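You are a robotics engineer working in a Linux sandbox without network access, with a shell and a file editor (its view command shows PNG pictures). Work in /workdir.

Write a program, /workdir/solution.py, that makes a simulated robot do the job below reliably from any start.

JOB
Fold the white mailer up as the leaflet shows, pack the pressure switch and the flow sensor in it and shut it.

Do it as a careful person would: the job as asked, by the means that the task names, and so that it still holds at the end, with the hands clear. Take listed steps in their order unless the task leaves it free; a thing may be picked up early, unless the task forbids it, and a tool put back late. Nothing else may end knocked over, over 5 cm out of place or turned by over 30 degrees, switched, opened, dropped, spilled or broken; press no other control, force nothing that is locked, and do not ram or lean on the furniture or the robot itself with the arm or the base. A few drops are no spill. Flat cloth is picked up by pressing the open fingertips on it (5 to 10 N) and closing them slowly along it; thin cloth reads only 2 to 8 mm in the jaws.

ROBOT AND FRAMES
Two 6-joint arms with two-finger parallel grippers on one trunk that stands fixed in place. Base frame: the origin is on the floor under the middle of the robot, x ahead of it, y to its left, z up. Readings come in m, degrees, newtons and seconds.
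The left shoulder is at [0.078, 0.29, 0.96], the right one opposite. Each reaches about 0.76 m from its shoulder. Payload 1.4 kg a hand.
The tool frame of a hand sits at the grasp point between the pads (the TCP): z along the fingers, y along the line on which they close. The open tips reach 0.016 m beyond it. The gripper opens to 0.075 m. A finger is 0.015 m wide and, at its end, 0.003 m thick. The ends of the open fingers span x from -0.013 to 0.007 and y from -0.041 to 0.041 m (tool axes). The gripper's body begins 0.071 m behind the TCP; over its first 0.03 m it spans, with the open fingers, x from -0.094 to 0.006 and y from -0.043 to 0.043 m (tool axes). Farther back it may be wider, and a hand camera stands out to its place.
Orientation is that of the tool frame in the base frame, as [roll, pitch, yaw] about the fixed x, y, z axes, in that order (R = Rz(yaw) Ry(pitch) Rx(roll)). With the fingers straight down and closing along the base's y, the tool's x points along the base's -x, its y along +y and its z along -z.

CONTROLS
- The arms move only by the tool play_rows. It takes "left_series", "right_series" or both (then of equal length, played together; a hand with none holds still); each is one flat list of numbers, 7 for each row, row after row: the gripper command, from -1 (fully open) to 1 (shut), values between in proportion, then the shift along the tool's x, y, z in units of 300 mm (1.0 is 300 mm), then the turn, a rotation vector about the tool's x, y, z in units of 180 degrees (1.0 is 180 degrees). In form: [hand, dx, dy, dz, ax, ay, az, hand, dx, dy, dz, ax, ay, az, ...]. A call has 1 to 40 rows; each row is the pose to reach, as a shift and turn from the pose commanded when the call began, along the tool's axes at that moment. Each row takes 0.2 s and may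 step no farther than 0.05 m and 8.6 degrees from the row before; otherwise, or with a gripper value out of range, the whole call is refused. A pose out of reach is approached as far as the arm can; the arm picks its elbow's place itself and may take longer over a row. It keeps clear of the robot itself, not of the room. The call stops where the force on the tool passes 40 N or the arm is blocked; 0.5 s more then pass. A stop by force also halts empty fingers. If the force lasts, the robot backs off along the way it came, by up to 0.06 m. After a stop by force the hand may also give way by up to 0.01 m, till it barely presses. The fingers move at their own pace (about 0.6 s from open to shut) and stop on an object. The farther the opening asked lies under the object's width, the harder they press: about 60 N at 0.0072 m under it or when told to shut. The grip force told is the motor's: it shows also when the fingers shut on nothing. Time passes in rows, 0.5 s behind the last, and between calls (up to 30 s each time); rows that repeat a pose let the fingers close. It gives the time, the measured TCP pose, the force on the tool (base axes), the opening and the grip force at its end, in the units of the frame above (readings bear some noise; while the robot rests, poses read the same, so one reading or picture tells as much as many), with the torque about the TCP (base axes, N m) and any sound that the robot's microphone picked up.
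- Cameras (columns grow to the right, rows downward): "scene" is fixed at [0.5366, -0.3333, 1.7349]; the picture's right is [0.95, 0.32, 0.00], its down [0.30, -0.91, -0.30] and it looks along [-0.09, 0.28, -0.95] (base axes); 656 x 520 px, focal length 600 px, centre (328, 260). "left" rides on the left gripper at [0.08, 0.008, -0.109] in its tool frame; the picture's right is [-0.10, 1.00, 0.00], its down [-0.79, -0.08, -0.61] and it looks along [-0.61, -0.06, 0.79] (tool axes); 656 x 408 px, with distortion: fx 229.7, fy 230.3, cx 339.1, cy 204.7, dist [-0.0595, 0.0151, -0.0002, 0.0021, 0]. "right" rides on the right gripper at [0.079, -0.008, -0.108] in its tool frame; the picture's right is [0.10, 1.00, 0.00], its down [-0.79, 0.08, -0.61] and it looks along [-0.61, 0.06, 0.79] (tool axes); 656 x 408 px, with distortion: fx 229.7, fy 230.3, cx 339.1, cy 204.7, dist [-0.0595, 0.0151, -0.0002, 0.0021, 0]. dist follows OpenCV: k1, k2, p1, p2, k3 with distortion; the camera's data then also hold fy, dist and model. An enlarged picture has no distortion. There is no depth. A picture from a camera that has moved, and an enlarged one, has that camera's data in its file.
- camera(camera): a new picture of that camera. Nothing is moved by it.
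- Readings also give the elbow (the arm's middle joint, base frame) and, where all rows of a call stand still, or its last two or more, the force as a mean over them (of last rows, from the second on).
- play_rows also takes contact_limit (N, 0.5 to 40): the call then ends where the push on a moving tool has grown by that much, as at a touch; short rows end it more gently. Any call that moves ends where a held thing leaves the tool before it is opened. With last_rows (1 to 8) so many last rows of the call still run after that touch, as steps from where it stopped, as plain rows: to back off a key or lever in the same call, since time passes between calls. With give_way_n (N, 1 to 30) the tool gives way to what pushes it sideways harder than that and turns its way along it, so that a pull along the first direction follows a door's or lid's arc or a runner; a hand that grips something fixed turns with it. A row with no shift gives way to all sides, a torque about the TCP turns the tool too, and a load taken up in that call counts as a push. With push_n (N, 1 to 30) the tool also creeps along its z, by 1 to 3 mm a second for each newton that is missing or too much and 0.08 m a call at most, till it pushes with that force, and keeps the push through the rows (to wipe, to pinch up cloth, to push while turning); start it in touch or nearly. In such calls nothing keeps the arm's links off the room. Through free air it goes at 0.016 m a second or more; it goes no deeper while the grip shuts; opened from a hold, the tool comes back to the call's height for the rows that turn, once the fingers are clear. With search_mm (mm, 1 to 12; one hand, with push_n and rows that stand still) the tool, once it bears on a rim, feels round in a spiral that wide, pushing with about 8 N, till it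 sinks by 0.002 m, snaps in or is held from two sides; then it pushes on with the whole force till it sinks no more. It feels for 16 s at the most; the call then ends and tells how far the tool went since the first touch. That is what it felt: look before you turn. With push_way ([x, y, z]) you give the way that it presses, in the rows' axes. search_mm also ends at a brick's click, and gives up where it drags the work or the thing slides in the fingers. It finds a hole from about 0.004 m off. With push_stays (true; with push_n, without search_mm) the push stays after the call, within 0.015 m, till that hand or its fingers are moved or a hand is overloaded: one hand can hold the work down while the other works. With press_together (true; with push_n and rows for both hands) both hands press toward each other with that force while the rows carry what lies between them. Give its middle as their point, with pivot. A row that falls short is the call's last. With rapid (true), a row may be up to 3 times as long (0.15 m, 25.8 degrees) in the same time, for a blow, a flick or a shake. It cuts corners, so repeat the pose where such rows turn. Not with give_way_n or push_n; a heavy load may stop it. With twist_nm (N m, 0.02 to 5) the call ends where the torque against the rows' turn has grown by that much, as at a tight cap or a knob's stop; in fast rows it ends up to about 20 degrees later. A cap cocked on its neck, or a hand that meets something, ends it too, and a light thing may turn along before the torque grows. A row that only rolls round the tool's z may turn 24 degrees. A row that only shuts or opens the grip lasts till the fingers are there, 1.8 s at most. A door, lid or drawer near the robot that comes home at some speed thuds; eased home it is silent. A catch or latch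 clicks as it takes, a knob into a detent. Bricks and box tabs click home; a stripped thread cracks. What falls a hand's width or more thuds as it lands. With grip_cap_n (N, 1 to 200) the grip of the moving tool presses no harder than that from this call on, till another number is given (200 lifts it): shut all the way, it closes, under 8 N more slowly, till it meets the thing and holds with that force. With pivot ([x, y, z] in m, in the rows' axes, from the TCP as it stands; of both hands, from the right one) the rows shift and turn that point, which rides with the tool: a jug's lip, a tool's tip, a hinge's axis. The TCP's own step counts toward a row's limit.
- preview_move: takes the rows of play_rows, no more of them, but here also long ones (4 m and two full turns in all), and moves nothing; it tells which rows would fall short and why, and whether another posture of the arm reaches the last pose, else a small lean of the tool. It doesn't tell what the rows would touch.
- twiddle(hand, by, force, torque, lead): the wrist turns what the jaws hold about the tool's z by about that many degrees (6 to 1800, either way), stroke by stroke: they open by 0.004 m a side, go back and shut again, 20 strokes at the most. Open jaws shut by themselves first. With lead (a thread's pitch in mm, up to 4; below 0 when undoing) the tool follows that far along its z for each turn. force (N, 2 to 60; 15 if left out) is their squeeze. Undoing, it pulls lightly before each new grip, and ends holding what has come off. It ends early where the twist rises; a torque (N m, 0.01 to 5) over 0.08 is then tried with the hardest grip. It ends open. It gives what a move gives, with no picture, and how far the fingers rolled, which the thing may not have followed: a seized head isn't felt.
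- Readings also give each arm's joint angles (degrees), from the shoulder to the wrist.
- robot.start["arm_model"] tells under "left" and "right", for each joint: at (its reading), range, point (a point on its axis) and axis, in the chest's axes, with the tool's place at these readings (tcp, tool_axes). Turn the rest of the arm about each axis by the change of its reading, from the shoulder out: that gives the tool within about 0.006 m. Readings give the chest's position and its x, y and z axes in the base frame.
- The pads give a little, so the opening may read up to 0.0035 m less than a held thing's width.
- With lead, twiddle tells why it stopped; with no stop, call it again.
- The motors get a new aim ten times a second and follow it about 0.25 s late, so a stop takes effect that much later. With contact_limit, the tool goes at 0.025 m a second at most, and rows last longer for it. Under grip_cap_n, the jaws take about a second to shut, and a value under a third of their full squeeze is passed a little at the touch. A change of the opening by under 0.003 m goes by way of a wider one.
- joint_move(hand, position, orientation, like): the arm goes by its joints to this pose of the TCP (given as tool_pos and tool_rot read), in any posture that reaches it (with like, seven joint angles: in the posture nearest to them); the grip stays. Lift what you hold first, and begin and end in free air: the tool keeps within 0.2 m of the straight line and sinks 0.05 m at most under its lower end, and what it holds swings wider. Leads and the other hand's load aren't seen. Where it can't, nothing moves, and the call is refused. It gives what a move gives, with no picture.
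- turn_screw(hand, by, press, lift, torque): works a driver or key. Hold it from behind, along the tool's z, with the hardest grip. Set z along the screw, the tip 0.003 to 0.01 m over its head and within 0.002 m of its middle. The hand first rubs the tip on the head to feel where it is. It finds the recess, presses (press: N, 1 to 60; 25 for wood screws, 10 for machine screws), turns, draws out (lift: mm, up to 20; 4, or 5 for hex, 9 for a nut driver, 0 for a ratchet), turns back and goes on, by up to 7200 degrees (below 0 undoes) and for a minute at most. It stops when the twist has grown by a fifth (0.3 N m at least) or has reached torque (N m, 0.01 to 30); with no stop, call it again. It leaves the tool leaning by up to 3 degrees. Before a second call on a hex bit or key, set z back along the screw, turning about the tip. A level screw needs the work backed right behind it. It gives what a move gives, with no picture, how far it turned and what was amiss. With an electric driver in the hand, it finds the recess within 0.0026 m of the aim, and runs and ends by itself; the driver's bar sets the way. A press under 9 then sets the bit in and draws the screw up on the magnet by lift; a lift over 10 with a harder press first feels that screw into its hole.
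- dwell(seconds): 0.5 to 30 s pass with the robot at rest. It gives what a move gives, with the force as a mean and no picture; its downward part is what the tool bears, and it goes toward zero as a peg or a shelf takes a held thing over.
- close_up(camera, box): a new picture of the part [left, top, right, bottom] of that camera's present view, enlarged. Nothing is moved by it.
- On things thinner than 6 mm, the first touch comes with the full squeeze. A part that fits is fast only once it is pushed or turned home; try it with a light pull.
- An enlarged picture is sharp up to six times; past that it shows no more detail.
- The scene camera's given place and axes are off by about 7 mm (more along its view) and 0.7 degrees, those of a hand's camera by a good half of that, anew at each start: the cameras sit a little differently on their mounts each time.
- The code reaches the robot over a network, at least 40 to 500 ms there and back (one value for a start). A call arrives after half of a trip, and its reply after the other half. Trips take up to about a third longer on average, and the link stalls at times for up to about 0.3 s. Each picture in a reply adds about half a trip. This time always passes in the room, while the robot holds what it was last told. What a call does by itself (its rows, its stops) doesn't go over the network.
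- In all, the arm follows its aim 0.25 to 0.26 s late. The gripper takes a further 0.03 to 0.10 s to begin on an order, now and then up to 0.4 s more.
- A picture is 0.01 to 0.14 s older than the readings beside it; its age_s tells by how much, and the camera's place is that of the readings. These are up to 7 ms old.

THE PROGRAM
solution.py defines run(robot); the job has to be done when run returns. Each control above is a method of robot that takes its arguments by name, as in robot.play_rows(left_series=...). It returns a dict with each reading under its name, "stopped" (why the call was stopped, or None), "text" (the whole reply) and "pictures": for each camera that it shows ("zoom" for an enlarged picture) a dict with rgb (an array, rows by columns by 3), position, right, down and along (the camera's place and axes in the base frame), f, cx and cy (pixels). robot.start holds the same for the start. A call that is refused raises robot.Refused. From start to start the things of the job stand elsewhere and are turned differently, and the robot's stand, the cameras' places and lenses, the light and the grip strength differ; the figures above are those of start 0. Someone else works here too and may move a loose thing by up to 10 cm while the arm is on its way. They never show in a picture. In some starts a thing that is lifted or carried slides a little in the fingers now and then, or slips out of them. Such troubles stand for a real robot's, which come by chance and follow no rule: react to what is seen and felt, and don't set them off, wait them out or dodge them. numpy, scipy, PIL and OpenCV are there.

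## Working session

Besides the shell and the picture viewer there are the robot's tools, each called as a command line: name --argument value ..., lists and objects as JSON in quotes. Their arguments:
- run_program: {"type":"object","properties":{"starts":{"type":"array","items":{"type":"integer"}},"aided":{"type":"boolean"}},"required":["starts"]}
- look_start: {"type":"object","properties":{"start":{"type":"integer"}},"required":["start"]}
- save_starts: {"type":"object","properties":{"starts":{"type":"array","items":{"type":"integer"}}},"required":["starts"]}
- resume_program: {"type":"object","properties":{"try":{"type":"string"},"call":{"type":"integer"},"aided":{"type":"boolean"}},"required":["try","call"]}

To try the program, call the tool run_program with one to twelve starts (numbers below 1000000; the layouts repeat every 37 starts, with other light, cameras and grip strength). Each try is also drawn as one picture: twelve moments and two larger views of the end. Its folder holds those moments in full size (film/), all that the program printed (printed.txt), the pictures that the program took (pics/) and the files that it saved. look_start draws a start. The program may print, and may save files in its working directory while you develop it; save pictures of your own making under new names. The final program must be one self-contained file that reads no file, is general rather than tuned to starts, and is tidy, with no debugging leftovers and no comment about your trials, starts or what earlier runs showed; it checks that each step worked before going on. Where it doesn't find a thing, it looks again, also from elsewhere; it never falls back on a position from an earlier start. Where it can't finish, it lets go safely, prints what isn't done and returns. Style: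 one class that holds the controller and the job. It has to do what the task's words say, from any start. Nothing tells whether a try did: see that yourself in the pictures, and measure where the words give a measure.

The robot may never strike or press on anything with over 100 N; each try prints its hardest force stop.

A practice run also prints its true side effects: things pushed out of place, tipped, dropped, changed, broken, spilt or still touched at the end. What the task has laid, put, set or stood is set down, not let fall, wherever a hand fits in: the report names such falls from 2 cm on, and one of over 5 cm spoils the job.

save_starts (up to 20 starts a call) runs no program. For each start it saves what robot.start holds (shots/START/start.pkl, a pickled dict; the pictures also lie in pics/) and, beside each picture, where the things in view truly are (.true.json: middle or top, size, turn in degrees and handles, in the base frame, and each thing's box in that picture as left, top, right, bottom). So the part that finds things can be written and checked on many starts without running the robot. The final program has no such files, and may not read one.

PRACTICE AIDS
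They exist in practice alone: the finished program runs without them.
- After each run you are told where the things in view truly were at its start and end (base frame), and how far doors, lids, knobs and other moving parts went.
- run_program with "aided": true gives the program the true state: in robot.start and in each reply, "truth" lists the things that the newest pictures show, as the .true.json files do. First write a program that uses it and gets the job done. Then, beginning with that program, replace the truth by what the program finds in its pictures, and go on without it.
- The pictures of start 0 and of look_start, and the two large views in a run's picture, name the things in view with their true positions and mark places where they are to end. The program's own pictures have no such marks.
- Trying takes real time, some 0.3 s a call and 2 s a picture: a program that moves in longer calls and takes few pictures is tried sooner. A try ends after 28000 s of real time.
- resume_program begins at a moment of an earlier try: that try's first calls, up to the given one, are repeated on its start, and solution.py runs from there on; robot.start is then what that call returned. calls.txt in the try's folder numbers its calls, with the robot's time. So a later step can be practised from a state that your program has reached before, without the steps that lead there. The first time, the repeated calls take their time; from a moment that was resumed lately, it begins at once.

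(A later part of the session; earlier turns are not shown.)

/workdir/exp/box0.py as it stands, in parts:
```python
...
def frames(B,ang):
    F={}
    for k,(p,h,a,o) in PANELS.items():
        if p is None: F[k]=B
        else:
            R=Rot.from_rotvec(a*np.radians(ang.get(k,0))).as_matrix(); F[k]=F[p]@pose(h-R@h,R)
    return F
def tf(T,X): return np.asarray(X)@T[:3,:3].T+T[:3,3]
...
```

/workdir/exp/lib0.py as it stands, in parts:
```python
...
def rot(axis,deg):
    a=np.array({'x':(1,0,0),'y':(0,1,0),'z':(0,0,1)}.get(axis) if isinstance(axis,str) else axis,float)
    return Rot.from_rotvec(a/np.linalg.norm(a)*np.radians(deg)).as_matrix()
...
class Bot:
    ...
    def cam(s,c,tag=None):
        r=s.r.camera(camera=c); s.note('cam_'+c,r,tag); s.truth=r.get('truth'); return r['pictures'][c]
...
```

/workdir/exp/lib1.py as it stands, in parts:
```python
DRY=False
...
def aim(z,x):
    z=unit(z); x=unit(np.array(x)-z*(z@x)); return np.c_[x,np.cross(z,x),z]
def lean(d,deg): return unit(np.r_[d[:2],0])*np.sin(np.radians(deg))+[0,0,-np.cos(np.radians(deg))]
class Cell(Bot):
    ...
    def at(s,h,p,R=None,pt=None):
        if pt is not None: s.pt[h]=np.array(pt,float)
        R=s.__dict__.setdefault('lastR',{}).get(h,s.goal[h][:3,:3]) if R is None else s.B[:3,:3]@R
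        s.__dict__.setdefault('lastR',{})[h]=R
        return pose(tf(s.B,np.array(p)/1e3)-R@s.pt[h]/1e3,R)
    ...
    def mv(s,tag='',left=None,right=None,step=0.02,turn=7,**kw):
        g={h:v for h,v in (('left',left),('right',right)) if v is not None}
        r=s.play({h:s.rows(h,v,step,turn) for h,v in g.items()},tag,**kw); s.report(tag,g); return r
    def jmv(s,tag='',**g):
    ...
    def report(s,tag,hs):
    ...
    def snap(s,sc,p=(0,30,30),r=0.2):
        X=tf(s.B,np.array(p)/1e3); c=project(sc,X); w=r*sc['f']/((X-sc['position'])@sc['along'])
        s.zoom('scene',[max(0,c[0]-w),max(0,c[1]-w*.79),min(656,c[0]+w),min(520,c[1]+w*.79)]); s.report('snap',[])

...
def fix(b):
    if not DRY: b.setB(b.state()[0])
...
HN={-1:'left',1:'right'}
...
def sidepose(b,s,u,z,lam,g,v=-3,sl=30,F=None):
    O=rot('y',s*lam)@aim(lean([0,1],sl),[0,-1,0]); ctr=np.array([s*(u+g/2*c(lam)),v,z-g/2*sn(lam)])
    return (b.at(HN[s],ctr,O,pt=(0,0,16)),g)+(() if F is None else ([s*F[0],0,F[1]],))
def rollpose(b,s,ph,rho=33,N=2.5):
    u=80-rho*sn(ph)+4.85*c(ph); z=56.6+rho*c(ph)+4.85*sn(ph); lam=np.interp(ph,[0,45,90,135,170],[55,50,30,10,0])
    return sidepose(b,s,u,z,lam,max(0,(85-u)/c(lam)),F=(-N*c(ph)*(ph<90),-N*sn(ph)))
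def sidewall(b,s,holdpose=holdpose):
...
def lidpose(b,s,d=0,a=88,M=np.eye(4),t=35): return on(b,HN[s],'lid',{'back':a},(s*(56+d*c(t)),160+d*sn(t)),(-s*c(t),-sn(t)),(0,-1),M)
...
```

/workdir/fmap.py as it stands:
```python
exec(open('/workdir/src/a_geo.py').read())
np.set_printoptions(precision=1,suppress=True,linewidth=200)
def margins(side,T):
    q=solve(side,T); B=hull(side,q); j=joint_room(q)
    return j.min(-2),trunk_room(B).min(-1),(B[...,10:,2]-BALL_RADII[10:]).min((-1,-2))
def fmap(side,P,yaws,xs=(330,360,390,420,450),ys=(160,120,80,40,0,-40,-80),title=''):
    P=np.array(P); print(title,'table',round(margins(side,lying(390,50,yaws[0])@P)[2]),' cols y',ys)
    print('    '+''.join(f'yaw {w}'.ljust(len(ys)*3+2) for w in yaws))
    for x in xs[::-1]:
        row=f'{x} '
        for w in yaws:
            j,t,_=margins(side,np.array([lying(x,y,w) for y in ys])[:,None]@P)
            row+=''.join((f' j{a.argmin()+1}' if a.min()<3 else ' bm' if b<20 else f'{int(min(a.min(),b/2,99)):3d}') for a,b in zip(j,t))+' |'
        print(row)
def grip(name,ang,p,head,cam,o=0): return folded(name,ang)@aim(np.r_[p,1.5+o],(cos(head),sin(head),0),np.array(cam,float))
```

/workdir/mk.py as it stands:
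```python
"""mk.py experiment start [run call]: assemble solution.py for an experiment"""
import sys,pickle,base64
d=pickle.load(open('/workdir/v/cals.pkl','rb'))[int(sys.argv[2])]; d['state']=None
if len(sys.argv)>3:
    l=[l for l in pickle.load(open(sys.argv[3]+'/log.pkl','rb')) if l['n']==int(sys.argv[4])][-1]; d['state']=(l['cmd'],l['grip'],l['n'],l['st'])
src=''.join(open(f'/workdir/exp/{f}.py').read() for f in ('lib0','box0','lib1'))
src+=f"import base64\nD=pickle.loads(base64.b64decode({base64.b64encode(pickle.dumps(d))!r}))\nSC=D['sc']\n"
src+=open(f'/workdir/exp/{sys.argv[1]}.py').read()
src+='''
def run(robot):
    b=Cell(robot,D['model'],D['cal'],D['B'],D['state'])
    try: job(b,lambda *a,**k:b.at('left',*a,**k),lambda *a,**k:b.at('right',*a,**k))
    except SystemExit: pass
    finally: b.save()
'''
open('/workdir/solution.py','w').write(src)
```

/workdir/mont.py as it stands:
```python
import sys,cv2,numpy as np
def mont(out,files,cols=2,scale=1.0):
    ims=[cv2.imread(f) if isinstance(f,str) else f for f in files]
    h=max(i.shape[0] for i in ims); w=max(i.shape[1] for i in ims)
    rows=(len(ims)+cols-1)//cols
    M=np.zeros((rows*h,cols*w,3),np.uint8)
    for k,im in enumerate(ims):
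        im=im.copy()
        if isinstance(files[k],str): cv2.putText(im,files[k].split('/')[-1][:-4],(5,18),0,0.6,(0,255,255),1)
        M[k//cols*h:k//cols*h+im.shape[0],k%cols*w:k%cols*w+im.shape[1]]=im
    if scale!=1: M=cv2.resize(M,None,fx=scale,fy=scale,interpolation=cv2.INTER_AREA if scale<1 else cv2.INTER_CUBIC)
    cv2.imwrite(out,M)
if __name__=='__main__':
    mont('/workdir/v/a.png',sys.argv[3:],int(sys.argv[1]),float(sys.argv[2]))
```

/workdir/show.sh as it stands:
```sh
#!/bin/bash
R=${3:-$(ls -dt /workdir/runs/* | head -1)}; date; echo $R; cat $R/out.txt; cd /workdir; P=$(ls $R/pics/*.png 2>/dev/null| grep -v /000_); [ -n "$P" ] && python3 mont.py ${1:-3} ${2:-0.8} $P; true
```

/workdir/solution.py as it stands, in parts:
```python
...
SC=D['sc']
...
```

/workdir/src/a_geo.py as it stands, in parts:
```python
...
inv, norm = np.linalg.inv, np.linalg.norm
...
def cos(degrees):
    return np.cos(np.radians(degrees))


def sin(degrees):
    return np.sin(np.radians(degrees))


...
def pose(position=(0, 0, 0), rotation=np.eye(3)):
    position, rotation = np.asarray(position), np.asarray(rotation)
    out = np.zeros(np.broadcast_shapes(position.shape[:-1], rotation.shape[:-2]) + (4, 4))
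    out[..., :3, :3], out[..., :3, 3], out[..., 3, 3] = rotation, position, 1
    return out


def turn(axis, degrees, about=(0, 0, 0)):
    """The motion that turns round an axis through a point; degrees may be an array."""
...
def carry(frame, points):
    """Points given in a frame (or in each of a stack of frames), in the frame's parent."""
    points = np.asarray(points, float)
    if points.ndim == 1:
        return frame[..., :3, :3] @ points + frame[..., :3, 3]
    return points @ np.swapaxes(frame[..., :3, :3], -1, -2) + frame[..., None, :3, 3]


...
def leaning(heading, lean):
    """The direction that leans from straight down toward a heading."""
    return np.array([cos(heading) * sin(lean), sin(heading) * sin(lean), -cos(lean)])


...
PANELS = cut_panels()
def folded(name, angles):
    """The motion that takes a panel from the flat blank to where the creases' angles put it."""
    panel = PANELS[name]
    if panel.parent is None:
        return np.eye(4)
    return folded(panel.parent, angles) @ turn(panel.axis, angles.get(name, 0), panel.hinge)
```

View /workdir/v/a.png

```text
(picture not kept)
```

```bash
cd /workdir && cat > chk.py <<'E'
exec(open('/workdir/fmap.py').read())
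def _cloud():
    F=[]
    for d in np.r_[0:30:1.5,30:88:3]:
        w=min(6+1.31*d,94); t=np.interp(d,[0,22,70,87],[3,7,27,30])
        for x in np.linspace(6,-w,int((w+6)/3)+2):
            tt=np.interp(x,[-w-.01,max(-w,-14),6],[3+d*.12,t,t])
            for y in np.linspace(0,tt,int(tt/4)+2): F.append((x,y,-d))
    Bd=[(x,y,z) for x in np.linspace(-96,6,30) for y in np.linspace(-43,43,25) for z in (-86,-92,-98,-104)]
    Bd+=[(-44+30*cos(a),30*sin(a),z) for a in range(0,360,10) for z in range(-104,-200,-5)]
    Bd+=[(x,y,-142+z) for x in range(-20,75,3) for y in (-8,0,8) for z in (-4,4)]+[(86+x,y,-138+z) for x in range(-15,16,5) for y in range(-22,23,4) for z in range(-15,16,5)]
    return np.array(F),np.array(Bd,float)
FING,BODY=_cloud()
def cloud(T,g=0):
    f=FING+[0,g/2,0]; return carry(T,np.vstack([f,f*[1,-1,1],BODY]))
def pdist(name,ang,P):
    Q=carry(inv(folded(name,ang)),P); o=PANELS[name].outline[:,:2]; e=np.roll(o,-1,0)-o
    r=Q[:,None,:2]-o; t=np.clip((r*e).sum(-1)/(e*e).sum(-1),0,1); d=norm(r-t[...,None]*e,axis=-1).min(1)
    ins=(((r[...,1]<0)!=(r[...,1]-e[:,1]<0))&(r[...,0]<e[:,0]*r[...,1]/np.where(e[:,1]==0,1e-9,e[:,1]))).sum(1)%2==1
    return (np.hypot(np.where(ins,0,d),Q[:,2]-1.5)-1.5).min()
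def gaps(T,g,ang,lim=15,skip=()):
    P=cloud(T,g); out={k:pdist(k,ang,P) for k in PANELS if k not in skip}; out['table']=P[:,2].min()
    return ' '.join(f"{k if isinstance(k,str) else k[0]+'LR'[k[1]>0]}={v:.0f}" for k,v in out.items() if v<lim)
E
cat > t1.py <<'E'
exec(open('chk.py').read())
def sweep(f,wa,tilts,path,ln=45):
    name=('back ear' if f>0 else 'front ear',1); ang={'front':85,'back':wa}
    if f<0: ang['back ear',1]=68
    a=-15; print('--',name,tilts)
    for i,p in enumerate(path):
        tilt,yaw=np.array(tilts[0])+(np.array(tilts[1])-tilts[0])*i/(len(path)-1)
        T=pose(p)@turn(X,tilt)@turn(Z,yaw)@aim((0,0,0),leaning(180,ln),X); P=cloud(T)
        hit=[x for x in range(-15,175,2) if pdist(name,{**ang,name:x},P[:len(FING)*2][P[:len(FING)*2,2]<75])<0]
        print(np.round(p),(hit[0],hit[-1]) if hit else None,gaps(T,0,ang,skip=[name]))
arc=lambda f,wa,a,r,h,o=0:carry(folded((('back ear' if f>0 else 'front ear'),1),{'front':85,'back':wa,('back ear',1):a,('front ear',1):a}),(80+r,f*(51.5+h),1.5-o))
sweep(1,78,((12,0),(10,-15)),[arc(1,78,0,30,26,20)]+[arc(1,78,a,28+a/12,26,8) for a in range(0,141,20)])
sweep(-1,78,((0,0),(0,15)),[arc(-1,78,0,30,26,16)]+[arc(-1,78,a,28+a/12,26,6) for a in range(0,141,20)])
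E
python3 t1.py
```

```text
-- ('back ear', 1) ((12, 0), (10, -15))
[110.  76.  23.] (-15, -5) wingR=-1
[108.  65.  25.] (-15, 27) wingR=3
[111.  54.  27.] (-3, 37) wingR=13
[109.  43.  30.] (15, 51) 
[103.  33.  32.] (31, 65) 
[94. 25. 34.] (45, 81) 
[82. 21. 35.] (59, 97) 
[68. 21. 35.] (71, 115) 
[55. 26. 34.] (83, 135) 
-- ('front ear', 1) ((0, 0), (0, 15))
[110. -70.  26.] (-15, -9) 
[108. -60.  27.] (-15, 5) 
[110. -49.  28.] (-1, 27) 
[108. -38.  29.] (13, 47) 
[102. -28.  30.] (27, 65) 
[ 92. -21.  30.] (41, 83) 
[ 80. -17.  31.] (53, 101) 
[ 66. -18.  31.] (67, 121) back earR=14
[ 53. -24.  30.] (73, 141) 
```

```bash
cd /workdir && cat >> exp/lib1.py <<'E'
def ears(b,s,fa=85,ba=78):
    h=HN[s]; k='_l' if s<0 else '_r'
    def P(f,a,r=None,o=7,up=0):
        F=frames(pose([0,0,.0015],np.eye(3)),{'front':fa,'back':ba,'fear'+k:a,'bear'+k:a})[('fear' if f<0 else 'bear')+k]
        tilt,yaw=(np.interp(a,[0,60],[24,10]),-a/10) if f>0 else (0,a/10)
        return b.at(h,tf(F,np.array([s*(80+(r or 27+a/10)),f*(51.5+24),-o])/1e3)*1e3+up*Z,rot('x',tilt)@rot('z',s*yaw)@aim(lean([-s,0],48),[s,0,0]),pt=(0,0,16))
    b.jmv('over',**{h:(P(1,0,75,20,30),0)})
    b.mv('down',**{h:[P(1,0,65,20),P(1,0,30,20)]})
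    for A in ((0,20,40,60),(80,100,120),(135,150)): b.mv('bear',**{h:[P(1,a) for a in A]})
    b.mv('out',**{h:[P(1,a,40,9) for a in (120,90,60)]+[P(-1,60,60,8,45),P(-1,0,50,16,45),P(-1,0,30,16)]})
    for A in ((0,20,40,60),(80,100,120),(135,),(150,)): b.mv('fear',**{h:[P(-1,a) for a in A]})
    b.mv('out',**{h:[P(-1,a,40,9) for a in (120,90,60)]+[P(-1,60,60,8,45)]})
E
cat > exp/e17.py <<'E'
def job(b,L,R):
    fix(b); b.mv('lean',left=[lidpose(b,-1,0,80)]); ears(b,1,85,80); b.mv('lean',left=[lidpose(b,-1,0,89)]); fix(b); sidewall(b,1,lidpose)
    b.mv('shut',right=[sidepose(b,1,80,23,0,0)]*3,grip_cap_n=25)
    b.mv('open',right=[sidepose(b,1,72,23,0,30)]*3+[sidepose(b,1,72,80,0,30,v=-30)],grip_cap_n=200); b.cam('right'); b.snap(SC,(60,0,30),.1)
E
python3 mk.py e17 14 runs/043_start14 102 && python3 dry.py 14
```

```text
time 48 calls 31
```

resume_program --try "043_start14" --call 102 --aided true

```text
start 14: the program ran to its end; ended at 198 s after 35 calls; force stops 0; side effects: mailer lid is still touched; mailer left dust is still touched; picture: runs/046_start14/film.png
truly, at the start (base frame, m): white mailer middle [0.365, 0.002, 0.741], turned -73.0 degrees; pressure switch middle [0.685, -0.111, 0.754], turned -123.0 degrees; white mailer inside top [0.369, 0.003, 0.743], turned -73.0 degrees; flow sensor middle [0.755, -0.166, 0.754], turned -133.0 degrees; white mailer left front ear middle [0.26, 0.076, 0.741], turned to -0.0 degrees (shut 90.0, open 0.0); white mailer left outer wall middle [0.332, 0.108, 0.741], turned to -0.0 degrees (shut 90.0, open 0.0); white mailer left wall top middle [0.323, 0.137, 0.741], turned to -0.0 degrees (shut 90.0, open 0.0); white mailer left inner wall middle [0.314, 0.166, 0.741], turned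 to -0.0 degrees (shut 90.0, open 0.0); white mailer front wall middle [0.29, -0.022, 0.741], turned to 0.0 degrees (shut 90.0, open 0.0); white mailer left back ear middle [0.408, 0.123, 0.741], turned to 0.0 degrees (shut 90.0, open 0.0); white mailer back wall middle [0.441, 0.025, 0.741], turned to -0.0 degrees (shut 90.0, open 0.0); white mailer right front ear middle [0.322, -0.119, 0.741], turned to -0.0 degrees (shut 90.0, open 0.0); white mailer left lid wing middle [0.487, 0.136, 0.741], turned to 0.0 degrees (shut 90.0, open 0.0); white mailer right outer wall middle [0.398, -0.104, 0.741], turned to -0.0 degrees (shut 90.0, open 0.0); white mailer lid middle [0.514, 0.048, 0.741], turned to -0.0 degrees (shut 90.0, open 0.0); white mailer right back ear middle [0.47, -0.073, 0.741], turned to 0.0 degrees (shut 90.0, open 0.0)
truly, at the end (base frame, m): white mailer middle [0.422, 0.036, 0.742], turned -84.0 degrees; pressure switch middle [0.686, -0.112, 0.754], turned -123.0 degrees; white mailer inside top [0.426, 0.036, 0.743], turned -84.0 degrees; flow sensor middle [0.757, -0.167, 0.754], turned -133.0 degrees; white mailer left lid wing middle [0.475, 0.134, 0.846], turned to -0.2 degrees (shut 90.0, open 0.0); white mailer right front ear middle [0.38, -0.072, 0.768], turned to 1.9 degrees (shut 90.0, open 0.0); white mailer lid middle [0.485, 0.043, 0.846], turned to 7.5 degrees (shut 90.0, open 0.0); white mailer right back ear middle [0.467, -0.049, 0.771], turned to 66.0 degrees (shut 90.0, open 0.0); white mailer right lid wing middle [0.494, -0.049, 0.846], turned to 0.1 degrees (shut 90.0, open 0.0); white mailer tuck flap middle [0.488, 0.043, 0.919], turned to -0.0 degrees (shut 90.0, open 0.0); white mailer left back ear middle [0.467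, 0.143, 0.767], turned to 0.8 degrees (shut 90.0, open 0.0); white mailer right outer wall middle [0.434, -0.075, 0.742], turned to 0.6 degrees (shut 90.0, open 0.0); white mailer right wall top middle [0.437, -0.105, 0.744], turned to 36.1 degrees (shut 90.0, open 0.0); white mailer right inner wall middle [0.44, -0.129, 0.762], turned to -0.5 degrees (shut 90.0, open 0.0); white mailer front wall middle [0.369, 0.03, 0.769], turned to 84.8 degrees (shut 90.0, open 0.0); white mailer back wall middle [0.478, 0.042, 0.769], turned to 80.3 degrees (shut 90.0, open 0.0)
truly, parts that move: white mailer left front ear turns from 90 (shut) to 0 (open) degrees: -0 at the start, -5 to -0 on the way, -4.9 at the end; white mailer left outer wall turns from 90 (shut) to 0 (open) degrees: -0 at the start, -0 to 3 on the way, 1.2 at the end; white mailer left wall top turns from 90 (shut) to 0 (open) degrees: -0 at the start, -0 to 5.8 on the way, 5.8 at the end; white mailer left inner wall turns from 90 (shut) to 0 (open) degrees: -0 at the start, -0 to -0 on the way, -0 at the end; white mailer front wall turns from 90 (shut) to 0 (open) degrees: 0 at the start, 0 to 122.1 on the way, 84.8 at the end; white mailer left back ear turns from 90 (shut) to 0 (open) degrees: 0 at the start, 0 to 0.8 on the way, 0.8 at the end; white mailer back wall turns from 90 (shut) to 0 (open) degrees: -0 at the start, -0 to 92 on the way, 80.3 at the end; white mailer right front ear turns from 90 (shut) to 0 (open) degrees: -0 at the start, -5 to 16 on the way, 1.9 at the end
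```

```bash
cd /workdir && ./show.sh 3 0.8
```

```text
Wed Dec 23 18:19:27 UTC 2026
/workdir/runs/046_start14
103 lean: L c[-56 70 108] t[-57.2 72.4 105.6] F[-0.9 -0.6 -8. ] o2 box[0 0 2] -85 0 | back=78 lid=3
104 over: R c[155 75 52] t[156.2 75.8 52.3] F[-1.8 0.7 -1.7] o0 box[1 1 2] -85 0 |
105 down: R c[110 75 22] t[111.6 78. 24. ] F[-3.3 1.8 -3.8] o0 | bear_r=0
106 bear: R c[103 31 29] t[104.1 38.9 30.7] F[1.6 -3.3 1.9] o0 box[0 -1 2] -86 0 | bear_r=50
107 bear: R c[67 19 32] t[69.7 18.6 29.4] F[-1.2 0.3 -0.3] o0 | bear_r=114
108 bear: R c[47 29 30] t[50.3 25.2 28.5] F[-6. 4. -6.5] o0 | bear_r=142
109 out: R c[110 -70 24] t[110.2 -69.5 24.4] F[-1. 0.3 -1.5] o0 | bear_r=72
110 fear: R c[103 -29 28] t[107.9 -43.6 24.6] F[-3. 2.9 -1.2] o0 box[0 0 2] -85 1 | fear_r=16 front=100
111 fear: R c[67 -16 29] t[81.4 -41. 23.7] F[-7.7 4.6 -3.7] o0 box[-1 4 3] -85 1 | fear_r=12 front=114 outer_r=-4 top_r=3
112 fear: R c[56 -20 28] t[65.5 -35.8 24.9] F[-4.7 2.9 -1.6] o0 box[0 7 2] -84 0 | fear_r=4 front=121 outer_r=-1 top_r=1
113 fear: R c[47 -27 28] t[51.8 -34.5 27.1] F[-3.5 2. -2.8] o0 box[1 7 2] -84 0 | fear_r=2 front=122
114 out: R c[117 -6 75] t[114.9 -8.2 73.4] F[3.2 0.6 2.8] o0 box[2 8 2] -84 0 | back=78 front=86 wing_l=-2
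115 lean: L c[-56 53 110] t[-58. 57.4 107.9] F[-0.4 -1.4 -8.4] o2 box[2 7 2] -84 0 | back=89 lid=2
116 out: R c[215 -3 60] t[215.6 -3.6 57.9] F[0.2 0.3 1.5] o0 box[0 -1 2] -85 0 |
117 tilt: L c[-74 55 113] t[-73.3 56. 117.6] F[3.9 0.2 -4.1] o2 R c[212 -3 12] t[213.7 -3.5 11.5] F[-4.2 2.9 -1.8] o0 box[1 0 21] -83 9 | back=86 outer_l=3 top_l=6
119 in: R c[178 -3 30] t[178.5 -3.7 29.6] F[-1.2 0.3 -1.5] o0 | bear_l=1
120 set: L c[-56 55 110] t[-57.6 54.1 106.5] F[-1.7 -0.3 -9.8] o2 box[1 -7 9] -84 8 | back=90 inner_r=13 lid=6 outer_l=2 outer_r=3 top_r=16 wing_l=-1
121 up: R c[161 -3 56] t[164.1 -2.7 52.6] F[-4.4 1.1 0. ] o0 box[1 -7 12] -84 12 | back=92 lid=7 top_r=44
122 up: R c[135 -3 76] t[136.3 -3.1 74.8] F[-1.6 0.4 0.3] o0 box[1 -8 2] -84 0 | back=80 inner_r=-0 outer_r=1 top_r=37
123 up: R c[107 -3 88] t[105.3 -6.1 87.4] F[0.1 0.5 0.9] o0 |
124 up: R c[86 -3 91] t[85.8 -5. 91.7] F[-2.5 2.1 -1.2] o0 | front=85
126 roll45: R c[73 -3 69] t[72.4 -7.4 67.4] F[-4.9 3.1 -4.4] o39 |
127 roll75: R c[67 -3 57] t[70.5 -8.6 50.3] F[0.3 -0.1 0.2] o44 |
128 roll105: R c[66 -3 45] t[69.7 -8.4 40.9] F[-1.5 1.6 -3.8] o41 |
129 roll135: R c[69 -3 34] t[71.2 -6.6 31.5] F[0.1 0.2 -0.6] o33 |
130 roll150: R c[72 -3 29] t[72.8 -5.3 28.2] F[0.1 0.6 -1.4] o26 |
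131 roll165: R c[76 -3 26] t[75.7 -4. 25. ] F[0.8 -0.1 0.4] o19 |
132 roll180: R c[80 -3 24] t[79.5 -3.4 23.4] F[0.5 -0.3 0.4] o10 |
134 shut: R c[80 -3 23] t[79.7 -2.4 23.3] F[0.3 0.1 -0. ] o0 |
135 open: R c[87 -30 80] t[86.8 -28.9 78.3] F[0.6 -1.8 4.6] o30 | bear_r=66
137 snap: |
```

View /workdir/v/a.png

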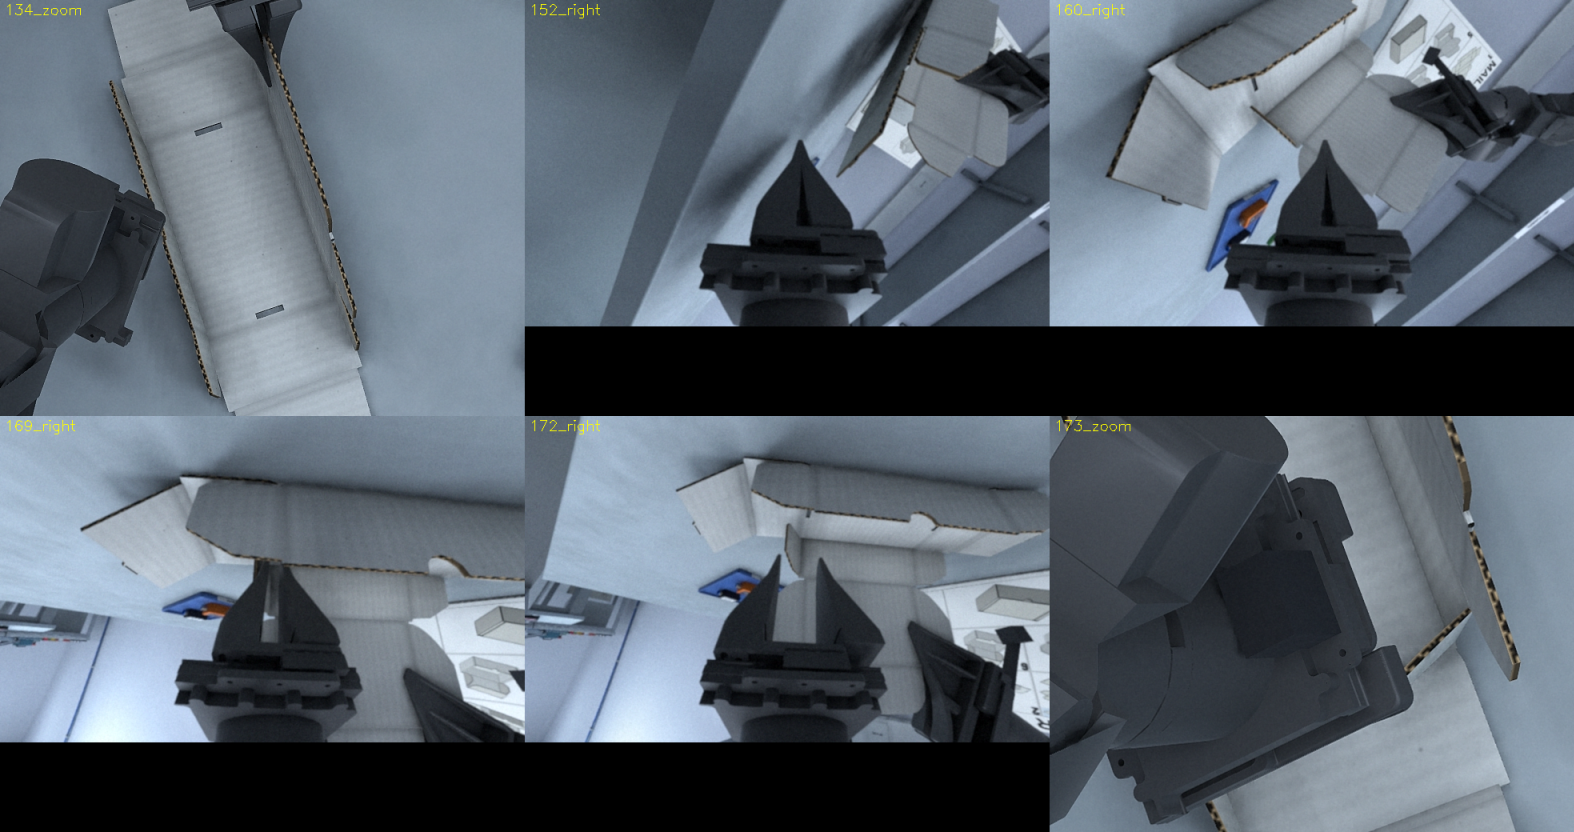

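```bash
cd /workdir && cat >> exp/lib1.py <<'E'
def ears(b,s,fa=85,ba=78,skip=0):
    h=HN[s]; k='_l' if s<0 else '_r'
    def P(f,a,r=None,o=6,up=0):
        F=frames(pose([0,0,.0015],np.eye(3)),{'front':fa,'back':ba,'fear'+k:a,'bear'+k:a})[('fear' if f<0 else 'bear')+k]
        tilt,yaw=(np.interp(a,[0,60],[24,10]),-a/10) if f>0 else (np.interp(a,[0,140],[25,-10]),0)
        return b.at(h,tf(F,np.array([s*(80+(r or (27+a/10 if f>0 else 35+max(0,a-60)/14))),f*(51.5+(24 if f>0 else 18)),-o])/1e3)*1e3+up*Z,rot('x',tilt)@rot('z',s*yaw)@aim(lean([-s,0],48),[s,0,0]),pt=(0,0,16))
    if not skip:
        b.jmv('over',**{h:(P(1,0,75,20,30),0)})
        b.mv('down',**{h:[P(1,0,65,20),P(1,0,30,20)]})
        for A in ((0,20,40,60),(80,100,120),(135,150)): b.mv('bear',**{h:[P(1,a) for a in A]})
    b.mv('out',**{h:[P(1,a,40,9) for a in (120,90,60)]+[P(-1,60,60,8,45),P(-1,0,50,14,45),P(-1,0,35,14)]})
    for A in ((0,20),(40,60),(80,100,120),(135,),(150,)): b.mv('fear',**{h:[P(-1,a) for a in A]})
    b.mv('out',**{h:[P(-1,a,40,9) for a in (120,90,60)]+[P(-1,60,60,8,45)]})
    if not DRY and b.ang['fear'+k]<50: raise SystemExit
E
sed -i "s/fix(b); b.mv('lean',left=\[lidpose(b,-1,0,80)\]); ears(b,1,85,80);/ears(b,1,85,80,1);/" exp/e17.py
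python3 mk.py e17 14 runs/046_start14 108 && python3 dry.py 14
```

```text
time 39 calls 26
```

resume_program --try "046_start14" --call 108 --aided true

```text
start 14: the program ran to its end; ended at 198 s after 30 calls; force stops 0; side effects: mailer lid is still touched; mailer left dust is still touched; mailer right inner is still touched; picture: runs/047_start14/film.png
truly, at the start (base frame, m): white mailer middle [0.365, 0.002, 0.741], turned -73.0 degrees; pressure switch middle [0.685, -0.111, 0.754], turned -123.0 degrees; white mailer inside top [0.369, 0.003, 0.743], turned -73.0 degrees; flow sensor middle [0.755, -0.166, 0.754], turned -133.0 degrees; white mailer left front ear middle [0.26, 0.076, 0.741], turned to -0.0 degrees (shut 90.0, open 0.0); white mailer left outer wall middle [0.332, 0.108, 0.741], turned to -0.0 degrees (shut 90.0, open 0.0); white mailer left wall top middle [0.323, 0.137, 0.741], turned to -0.0 degrees (shut 90.0, open 0.0); white mailer left inner wall middle [0.314, 0.166, 0.741], turned to -0.0 degrees (shut 90.0, open 0.0); white mailer front wall middle [0.29, -0.022, 0.741], turned to 0.0 degrees (shut 90.0, open 0.0); white mailer left back ear middle [0.408, 0.123, 0.741], turned to 0.0 degrees (shut 90.0, open 0.0); white mailer back wall middle [0.441, 0.025, 0.741], turned to -0.0 degrees (shut 90.0, open 0.0); white mailer right front ear middle [0.322, -0.119, 0.741], turned to -0.0 degrees (shut 90.0, open 0.0); white mailer left lid wing middle [0.487, 0.136, 0.741], turned to 0.0 degrees (shut 90.0, open 0.0); white mailer right outer wall middle [0.398, -0.104, 0.741], turned to -0.0 degrees (shut 90.0, open 0.0); white mailer lid middle [0.514, 0.048, 0.741], turned to -0.0 degrees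 (shut 90.0, open 0.0); white mailer right back ear middle [0.47, -0.073, 0.741], turned to 0.0 degrees (shut 90.0, open 0.0)
truly, at the end (base frame, m): white mailer middle [0.421, 0.037, 0.742], turned -85.0 degrees; pressure switch middle [0.686, -0.112, 0.754], turned -123.0 degrees; white mailer inside top [0.425, 0.038, 0.743], turned -85.0 degrees; flow sensor middle [0.757, -0.167, 0.754], turned -133.0 degrees; white mailer left lid wing middle [0.472, 0.134, 0.847], turned to 0.5 degrees (shut 90.0, open 0.0); white mailer right inner wall middle [0.429, -0.054, 0.803], turned to 68.8 degrees (shut 90.0, open 0.0); white mailer right front ear middle [0.392, -0.051, 0.772], turned to 76.7 degrees (shut 90.0, open 0.0); white mailer right wall top middle [0.432, -0.078, 0.79], turned to 34.0 degrees (shut 90.0, open 0.0); white mailer lid middle [0.48, 0.043, 0.846], turned to 5.3 degrees (shut 90.0, open 0.0); white mailer right outer wall middle [0.43, -0.062, 0.764], turned to 53.9 degrees (shut 90.0, open 0.0); white mailer right back ear middle [0.461, -0.043, 0.77], turned to 81.6 degrees (shut 90.0, open 0.0); white mailer tuck flap middle [0.482, 0.043, 0.92], turned to -0.0 degrees (shut 90.0, open 0.0); white mailer left back ear middle [0.466, 0.144, 0.767], turned to 0.6 degrees (shut 90.0, open 0.0); white mailer right lid wing middle [0.489, -0.049, 0.847], turned to 0.1 degrees (shut 90.0, open 0.0); white mailer front wall middle [0.363, 0.032, 0.768], turned to 76.0 degrees (shut 90.0, open 0.0); white mailer back wall middle [0.476, 0.042, 0.769], turned to 83.1 degrees (shut 90.0, open 0.0)
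truly, parts that move: white mailer left front ear turns from 90 (shut) to 0 (open) degrees: -0 at the start, -5 to -0 on the way, -4.9 at the end; white mailer left outer wall turns from 90 (shut) to 0 (open) degrees: -0 at the start, -0 to 2.9 on the way, 0.8 at the end; white mailer left wall top turns from 90 (shut) to 0 (open) degrees: -0 at the start, -0 to 5.2 on the way, 5.2 at the end; white mailer left inner wall turns from 90 (shut) to 0 (open) degrees: -0 at the start, -0 to -0 on the way, -0 at the end; white mailer front wall turns from 90 (shut) to 0 (open) degrees: 0 at the start, 0 to 89.5 on the way, 76 at the end; white mailer left back ear turns from 90 (shut) to 0 (open) degrees: 0 at the start, 0 to 0.6 on the way, 0.6 at the end; white mailer back wall turns from 90 (shut) to 0 (open) degrees: -0 at the start, -0 to 87.5 on the way, 83.1 at the end; white mailer right front ear turns from 90 (shut) to 0 (open) degrees: -0 at the start, -5 to 138.9 on the way, 76.7 at the end
```

```bash
cd /workdir && ./show.sh 3 0.6
```

```text
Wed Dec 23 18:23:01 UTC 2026
/workdir/runs/047_start14
109 out: R c[115 -67 18] t[116.2 -68.3 18.6] F[-7.2 5.5 -8.3] o0 box[0 -1 2] -86 0 | bear_r=72 fear_r=-4
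110 fear: R c[115 -47 20] t[116. -50.4 18.5] F[-2.8 2.1 -3. ] o0 | fear_r=14
111 fear: R c[103 -26 22] t[106.4 -30. 19.2] F[-3.1 1.3 -2.2] o0 box[1 -1 2] -85 1 | fear_r=51 front=90
112 fear: R c[66 -16 23] t[70. -17.3 21.8] F[-3.7 -0.4 -2.5] o0 box[1 -1 2] -85 0 | fear_r=113 front=87
113 fear: R c[56 -20 22] t[58.1 -18.7 21.3] F[-1.8 -0.9 -0.1] o0 | fear_r=127 front=82
114 fear: R c[47 -27 22] t[49.4 -24.9 20.6] F[-1.5 -0.7 -0.1] o0 | fear_r=139 front=79
115 out: R c[117 -5 69] t[117.8 -6.1 66.1] F[2.2 -1.2 3.5] o0 | fear_r=70
116 lean: L c[-56 53 110] t[-57.5 55.6 108. ] F[-0.7 -0.5 -8.8] o2 box[1 0 2] -85 0 | back=86
117 out: R c[215 -3 60] t[216.1 -3.2 58.6] F[-1.4 1.4 0.4] o0 box[0 0 2] -85 0 |
118 tilt: L c[-74 55 113] t[-72.6 56.5 116.8] F[2.6 0.1 -2.5] o2 R c[212 -3 12] t[213.8 -3.9 11.2] F[-4.8 3.4 -2.2] o0 box[0 -1 19] -84 9 | outer_l=3 top_l=5
120 in: R c[178 -3 30] t[178.7 -3.2 29. ] F[-0.4 0.1 -0.8] o0 box[0 -1 19] -85 9 |
121 set: L c[-56 55 110] t[-57.5 54.3 107.3] F[-0.9 -0.3 -10.3] o2 box[2 -3 3] -85 2 | back=87 inner_r=7 outer_l=1 outer_r=14 top_r=8
122 up: R c[161 -3 56] t[161.5 -2.3 54.1] F[0.3 -1. 1.7] o0 box[2 -3 2] -85 1 | back=84 bear_r=73 inner_r=8 outer_r=28 top_r=10
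123 up: R c[135 -3 76] t[136.6 -2.2 75.4] F[-2.3 0.7 -0.5] o0 box[2 -3 2] -85 0 | back=84 bear_r=81 fear_r=75 inner_r=7 lid=5 outer_r=51 top_r=8
124 up: R c[107 -3 88] t[107.5 -4. 86.3] F[-1.2 0.1 0.6] o0 box[1 -3 2] -85 0 | bear_r=86 fear_r=83 inner_r=6 outer_r=73 top_r=7
125 up: R c[86 -3 91] t[87.5 -5. 89.6] F[-3.3 1. -1.1] o0 | bear_r=89 fear_r=88 front=74 outer_r=86
127 roll45: R c[73 -3 69] t[70.2 -4.7 74.5] F[-9.2 5.2 -9.8] o39 box[1 -3 1] -85 0 | bear_r=118 fear_r=100 inner_r=12 outer_r=93 top_r=25
128 roll75: R c[67 -3 57] t[65.8 -2. 59. ] F[-1.8 1.4 -5.1] o44 box[-1 -1 1] -85 0 | bear_r=98 fear_r=97 inner_r=14 outer_r=91 top_r=56
129 roll105: R c[66 -3 45] t[65.3 -1.9 46.8] F[-1.4 1.5 -6.6] o42 | bear_r=90 inner_r=37 top_r=67
130 roll135: R c[69 -3 34] t[67.9 -0.6 36.8] F[-0.4 1.2 -5.8] o31 | fear_r=96 inner_r=76 top_r=61
131 roll150: R c[72 -3 29] t[71.7 -1.2 32.7] F[-0.9 2.4 -7.8] o24 | fear_r=89 inner_r=94 outer_r=88 top_r=58
132 roll165: R c[76 -3 26] t[74.3 -0.7 30.8] F[-0.8 3.7 -9.5] o19 | inner_r=107 top_r=54
133 roll180: R c[80 -3 24] t[77.3 -0.6 29.9] F[-0.5 4.7 -11.4] o12 | inner_r=117 outer_r=90
135 shut: R c[80 -3 23] t[79. -0.1 29.3] F[-1.3 4.5 -11.4] o9 | fear_r=90 front=76 inner_r=123 top_r=55
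136 open: R c[87 -30 80] t[86.5 -29.7 78.9] F[0.4 -1.6 2.8] o30 box[1 -2 2] -85 0 | bear_r=82 fear_r=77 inner_r=69 outer_r=54 top_r=34
138 snap: |
```

```bash
cd /workdir && sed -i 's/max(0,(85-u)\/c(lam)),F=/max(0,(np.interp(ph,[0,30,120,170],[85,89,88,85.5])-u)\/c(lam)),F=/' exp/lib1.py && cat >> exp/lib1.py <<'E'
def flatear(b,s):
    h=HN[s]; O=aim(lean([-s,0],48),[s,0,0])
    P=lambda u,v,z,g:(b.at(h,[s*u,v-g/2,z],O,pt=(0,0,16)),g)
    b.mv('to',**{h:[P(125,-18,45,50),P(115,-18,24,50)]})
    b.mv('in',**{h:[P(70,-18,24,50),P(55,-22,24,46),P(47,-32,24,32)]},step=.01)
    b.mv('flat',**{h:[P(46,-40,24,18),P(46,-50,24,0),P(46,-50,24,0)]}); b.cam(h)
    b.mv('open',**{h:[P(46,-40,24,16),P(50,-25,24,32),P(75,-14,24,45),P(115,-14,45,50)]}); b.cam(h); b.report('look',[])
E
cat > exp/e17.py <<'E'
def job(b,L,R):
    fix(b); flatear(b,1); b.mv('lean',left=[lidpose(b,-1,0,93)]); fix(b); sidewall(b,1,lambda *a,**k:lidpose(*a,a=93,**k))
    b.mv('shut',right=[sidepose(b,1,80,23,0,0)]*3,grip_cap_n=25)
    b.mv('open',right=[sidepose(b,1,72,23,0,30)]*3+[sidepose(b,1,72,80,0,30,v=-30)],grip_cap_n=200); b.cam('right'); b.snap(SC,(60,0,30),.1)
E
python3 mk.py e17 14 runs/047_start14 115 && python3 dry.py 14
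```

```text
time 34 calls 24
```

resume_program --try "047_start14" --call 115 --aided true

```text
start 14: the program ran to its end; ended at 205 s after 29 calls; force stops 0; side effects: mailer lid is still touched; mailer left dust is still touched; mailer right inner is still touched; picture: runs/048_start14/film.png
truly, at the start (base frame, m): white mailer middle [0.365, 0.002, 0.741], turned -73.0 degrees; pressure switch middle [0.685, -0.111, 0.754], turned -123.0 degrees; white mailer inside top [0.369, 0.003, 0.743], turned -73.0 degrees; flow sensor middle [0.755, -0.166, 0.754], turned -133.0 degrees; white mailer left front ear middle [0.26, 0.076, 0.741], turned to -0.0 degrees (shut 90.0, open 0.0); white mailer left outer wall middle [0.332, 0.108, 0.741], turned to -0.0 degrees (shut 90.0, open 0.0); white mailer left wall top middle [0.323, 0.137, 0.741], turned to -0.0 degrees (shut 90.0, open 0.0); white mailer left inner wall middle [0.314, 0.166, 0.741], turned to -0.0 degrees (shut 90.0, open 0.0); white mailer front wall middle [0.29, -0.022, 0.741], turned to 0.0 degrees (shut 90.0, open 0.0); white mailer left back ear middle [0.408, 0.123, 0.741], turned to 0.0 degrees (shut 90.0, open 0.0); white mailer back wall middle [0.441, 0.025, 0.741], turned to -0.0 degrees (shut 90.0, open 0.0); white mailer right front ear middle [0.322, -0.119, 0.741], turned to -0.0 degrees (shut 90.0, open 0.0); white mailer left lid wing middle [0.487, 0.136, 0.741], turned to 0.0 degrees (shut 90.0, open 0.0); white mailer right outer wall middle [0.398, -0.104, 0.741], turned to -0.0 degrees (shut 90.0, open 0.0); white mailer lid middle [0.514, 0.048, 0.741], turned to -0.0 degrees (shut 90.0, open 0.0); white mailer right back ear middle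 [0.47, -0.073, 0.741], turned to 0.0 degrees (shut 90.0, open 0.0)
truly, at the end (base frame, m): white mailer middle [0.418, 0.036, 0.742], turned -85.0 degrees; pressure switch middle [0.686, -0.112, 0.754], turned -123.0 degrees; white mailer inside top [0.422, 0.037, 0.743], turned -85.0 degrees; flow sensor middle [0.757, -0.167, 0.754], turned -133.0 degrees; white mailer left lid wing middle [0.462, 0.132, 0.847], turned to 0.4 degrees (shut 90.0, open 0.0); white mailer right inner wall middle [0.426, -0.051, 0.805], turned to 44.4 degrees (shut 90.0, open 0.0); white mailer right wall top middle [0.428, -0.076, 0.79], turned to 54.5 degrees (shut 90.0, open 0.0); white mailer right front ear middle [0.394, -0.047, 0.77], turned to 87.6 degrees (shut 90.0, open 0.0); white mailer lid middle [0.47, 0.041, 0.846], turned to 6.5 degrees (shut 90.0, open 0.0); white mailer right outer wall middle [0.427, -0.062, 0.764], turned to 55.7 degrees (shut 90.0, open 0.0); white mailer right lid wing middle [0.478, -0.051, 0.847], turned to 0.1 degrees (shut 90.0, open 0.0); white mailer right back ear middle [0.456, -0.043, 0.769], turned to 84.5 degrees (shut 90.0, open 0.0); white mailer tuck flap middle [0.466, 0.041, 0.92], turned to -0.0 degrees (shut 90.0, open 0.0); white mailer left back ear middle [0.462, 0.143, 0.768], turned to 0.6 degrees (shut 90.0, open 0.0); white mailer front wall middle [0.364, 0.032, 0.769], turned to 84.1 degrees (shut 90.0, open 0.0); white mailer back wall middle [0.471, 0.041, 0.769], turned to 86.8 degrees (shut 90.0, open 0.0)
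truly, parts that move: white mailer left front ear turns from 90 (shut) to 0 (open) degrees: -0 at the start, -4.9 to -0 on the way, -4.9 at the end; white mailer left outer wall turns from 90 (shut) to 0 (open) degrees: -0 at the start, -0 to 3.1 on the way, 0.9 at the end; white mailer left wall top turns from 90 (shut) to 0 (open) degrees: -0 at the start, -0 to 5.3 on the way, 5.3 at the end; white mailer left inner wall turns from 90 (shut) to 0 (open) degrees: -0 at the start, -0 to -0 on the way, -0 at the end; white mailer front wall turns from 90 (shut) to 0 (open) degrees: 0 at the start, 0 to 90.9 on the way, 84.1 at the end; white mailer left back ear turns from 90 (shut) to 0 (open) degrees: 0 at the start, 0 to 0.6 on the way, 0.6 at the end; white mailer back wall turns from 90 (shut) to 0 (open) degrees: -0 at the start, -0 to 90.8 on the way, 86.8 at the end; white mailer right front ear turns from 90 (shut) to 0 (open) degrees: -0 at the start, -5 to 172.1 on the way, 87.6 at the end
```

```bash
cd /workdir && ./show.sh 4 0.7
```

```text
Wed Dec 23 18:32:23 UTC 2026
/workdir/runs/048_start14
116 to: R c[115 -43 24] t[116.3 -43.8 23.8] F[-1.3 -0.2 -1.2] o50 box[0 0 2] -85 0 | fear_r=70
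117 in: R c[47 -48 24] t[49.7 -47.1 23.5] F[-3. 0.4 -2.5] o32 | fear_r=144
118 flat: R c[46 -50 24] t[48.5 -49.9 23.1] F[-2.4 0.7 -2. ] o6 box[0 0 1] -85 0 | fear_r=172 front=91
120 open: R c[115 -39 45] t[115.4 -39.6 43.7] F[1.3 -0.3 2.1] o50 box[0 0 2] -85 0 | fear_r=90 front=83
121 look: |
122 lean: L c[-56 46 110] t[-58.1 47.3 107.8] F[-0.1 -0.4 -9.4] o2 box[0 1 2] -85 0 | back=91
123 out: R c[215 -3 60] t[215.9 -4. 59.5] F[-3.1 2.1 -1. ] o0 box[0 0 2] -85 0 |
124 tilt: L c[-74 46 113] t[-72.6 46.8 117.2] F[3.1 0. -3.1] o2 R c[212 -3 12] t[213.4 -3.7 11.7] F[-4.3 2.8 -2. ] o0 box[0 -1 19] -85 9 | back=90 outer_l=3 top_l=5
126 in: R c[178 -3 30] t[178.6 -3.2 29.5] F[-1. 0.2 -1.2] o0 | outer_r=1
127 set: L c[-56 46 110] t[-57.7 44.3 107.4] F[-0.6 -0.2 -11. ] o2 box[1 -4 2] -85 0 | inner_r=8 outer_l=1 outer_r=13 top_r=9
128 up: R c[161 -3 56] t[162.3 -2.9 54. ] F[-2.9 1.3 0.2] o0 box[1 -4 1] -85 0 | back=86 bear_r=74 inner_r=11 lid=8 outer_r=26 top_r=13
129 up: R c[135 -3 76] t[137. -2.4 75.5] F[-3.7 1.2 -0.9] o0 box[1 -4 2] -85 0 | bear_r=83 inner_r=6 outer_r=51 top_r=8
130 up: R c[107 -3 88] t[107.8 -4. 87.2] F[-3.6 1.3 -1.6] o0 | bear_r=87 outer_r=72
131 up: R c[86 -3 91] t[87.7 -4.9 89.8] F[-4. 1.3 -1.7] o0 | bear_r=89 inner_r=5 outer_r=86 top_r=7
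133 roll45: R c[74 -3 66] t[72.4 -4.5 70.3] F[-6.3 3.8 -7.2] o44 box[1 -4 1] -85 0 | bear_r=90 inner_r=13 outer_r=90 top_r=32
134 roll75: R c[69 -3 55] t[67.9 -4.2 55.2] F[0.7 -0.2 -2.5] o49 | inner_r=12 top_r=66
135 roll105: R c[68 -3 44] t[67.3 -4.1 45.3] F[-2.1 2.4 -7.7] o45 | inner_r=13 top_r=87
136 roll135: R c[70 -3 34] t[68.9 -2. 35.1] F[0.4 0.3 -3.2] o34 | inner_r=41 top_r=90
137 roll150: R c[73 -3 29] t[71.8 -1.9 30.5] F[0.1 0. -2.8] o27 | front=84 inner_r=56 outer_r=89 top_r=92
138 roll165: R c[76 -3 26] t[75.4 -1.8 28.9] F[-0.4 2.1 -6.5] o18 | inner_r=70 top_r=92
139 roll180: R c[80 -3 24] t[75.7 -1.8 27. ] F[1. 2.7 -5.3] o18 box[1 -4 1] -84 0 | inner_r=80 top_r=85
141 shut: R c[80 -3 23] t[75.6 -2. 26.7] F[0.7 3. -6.3] o18 |
142 open: R c[87 -30 80] t[87.8 -29.2 79.1] F[0.6 -1.5 2.7] o30 box[2 -5 2] -85 0 | bear_r=84 fear_r=88 inner_r=44 lid=6 outer_r=56 top_r=54
144 snap: |
```

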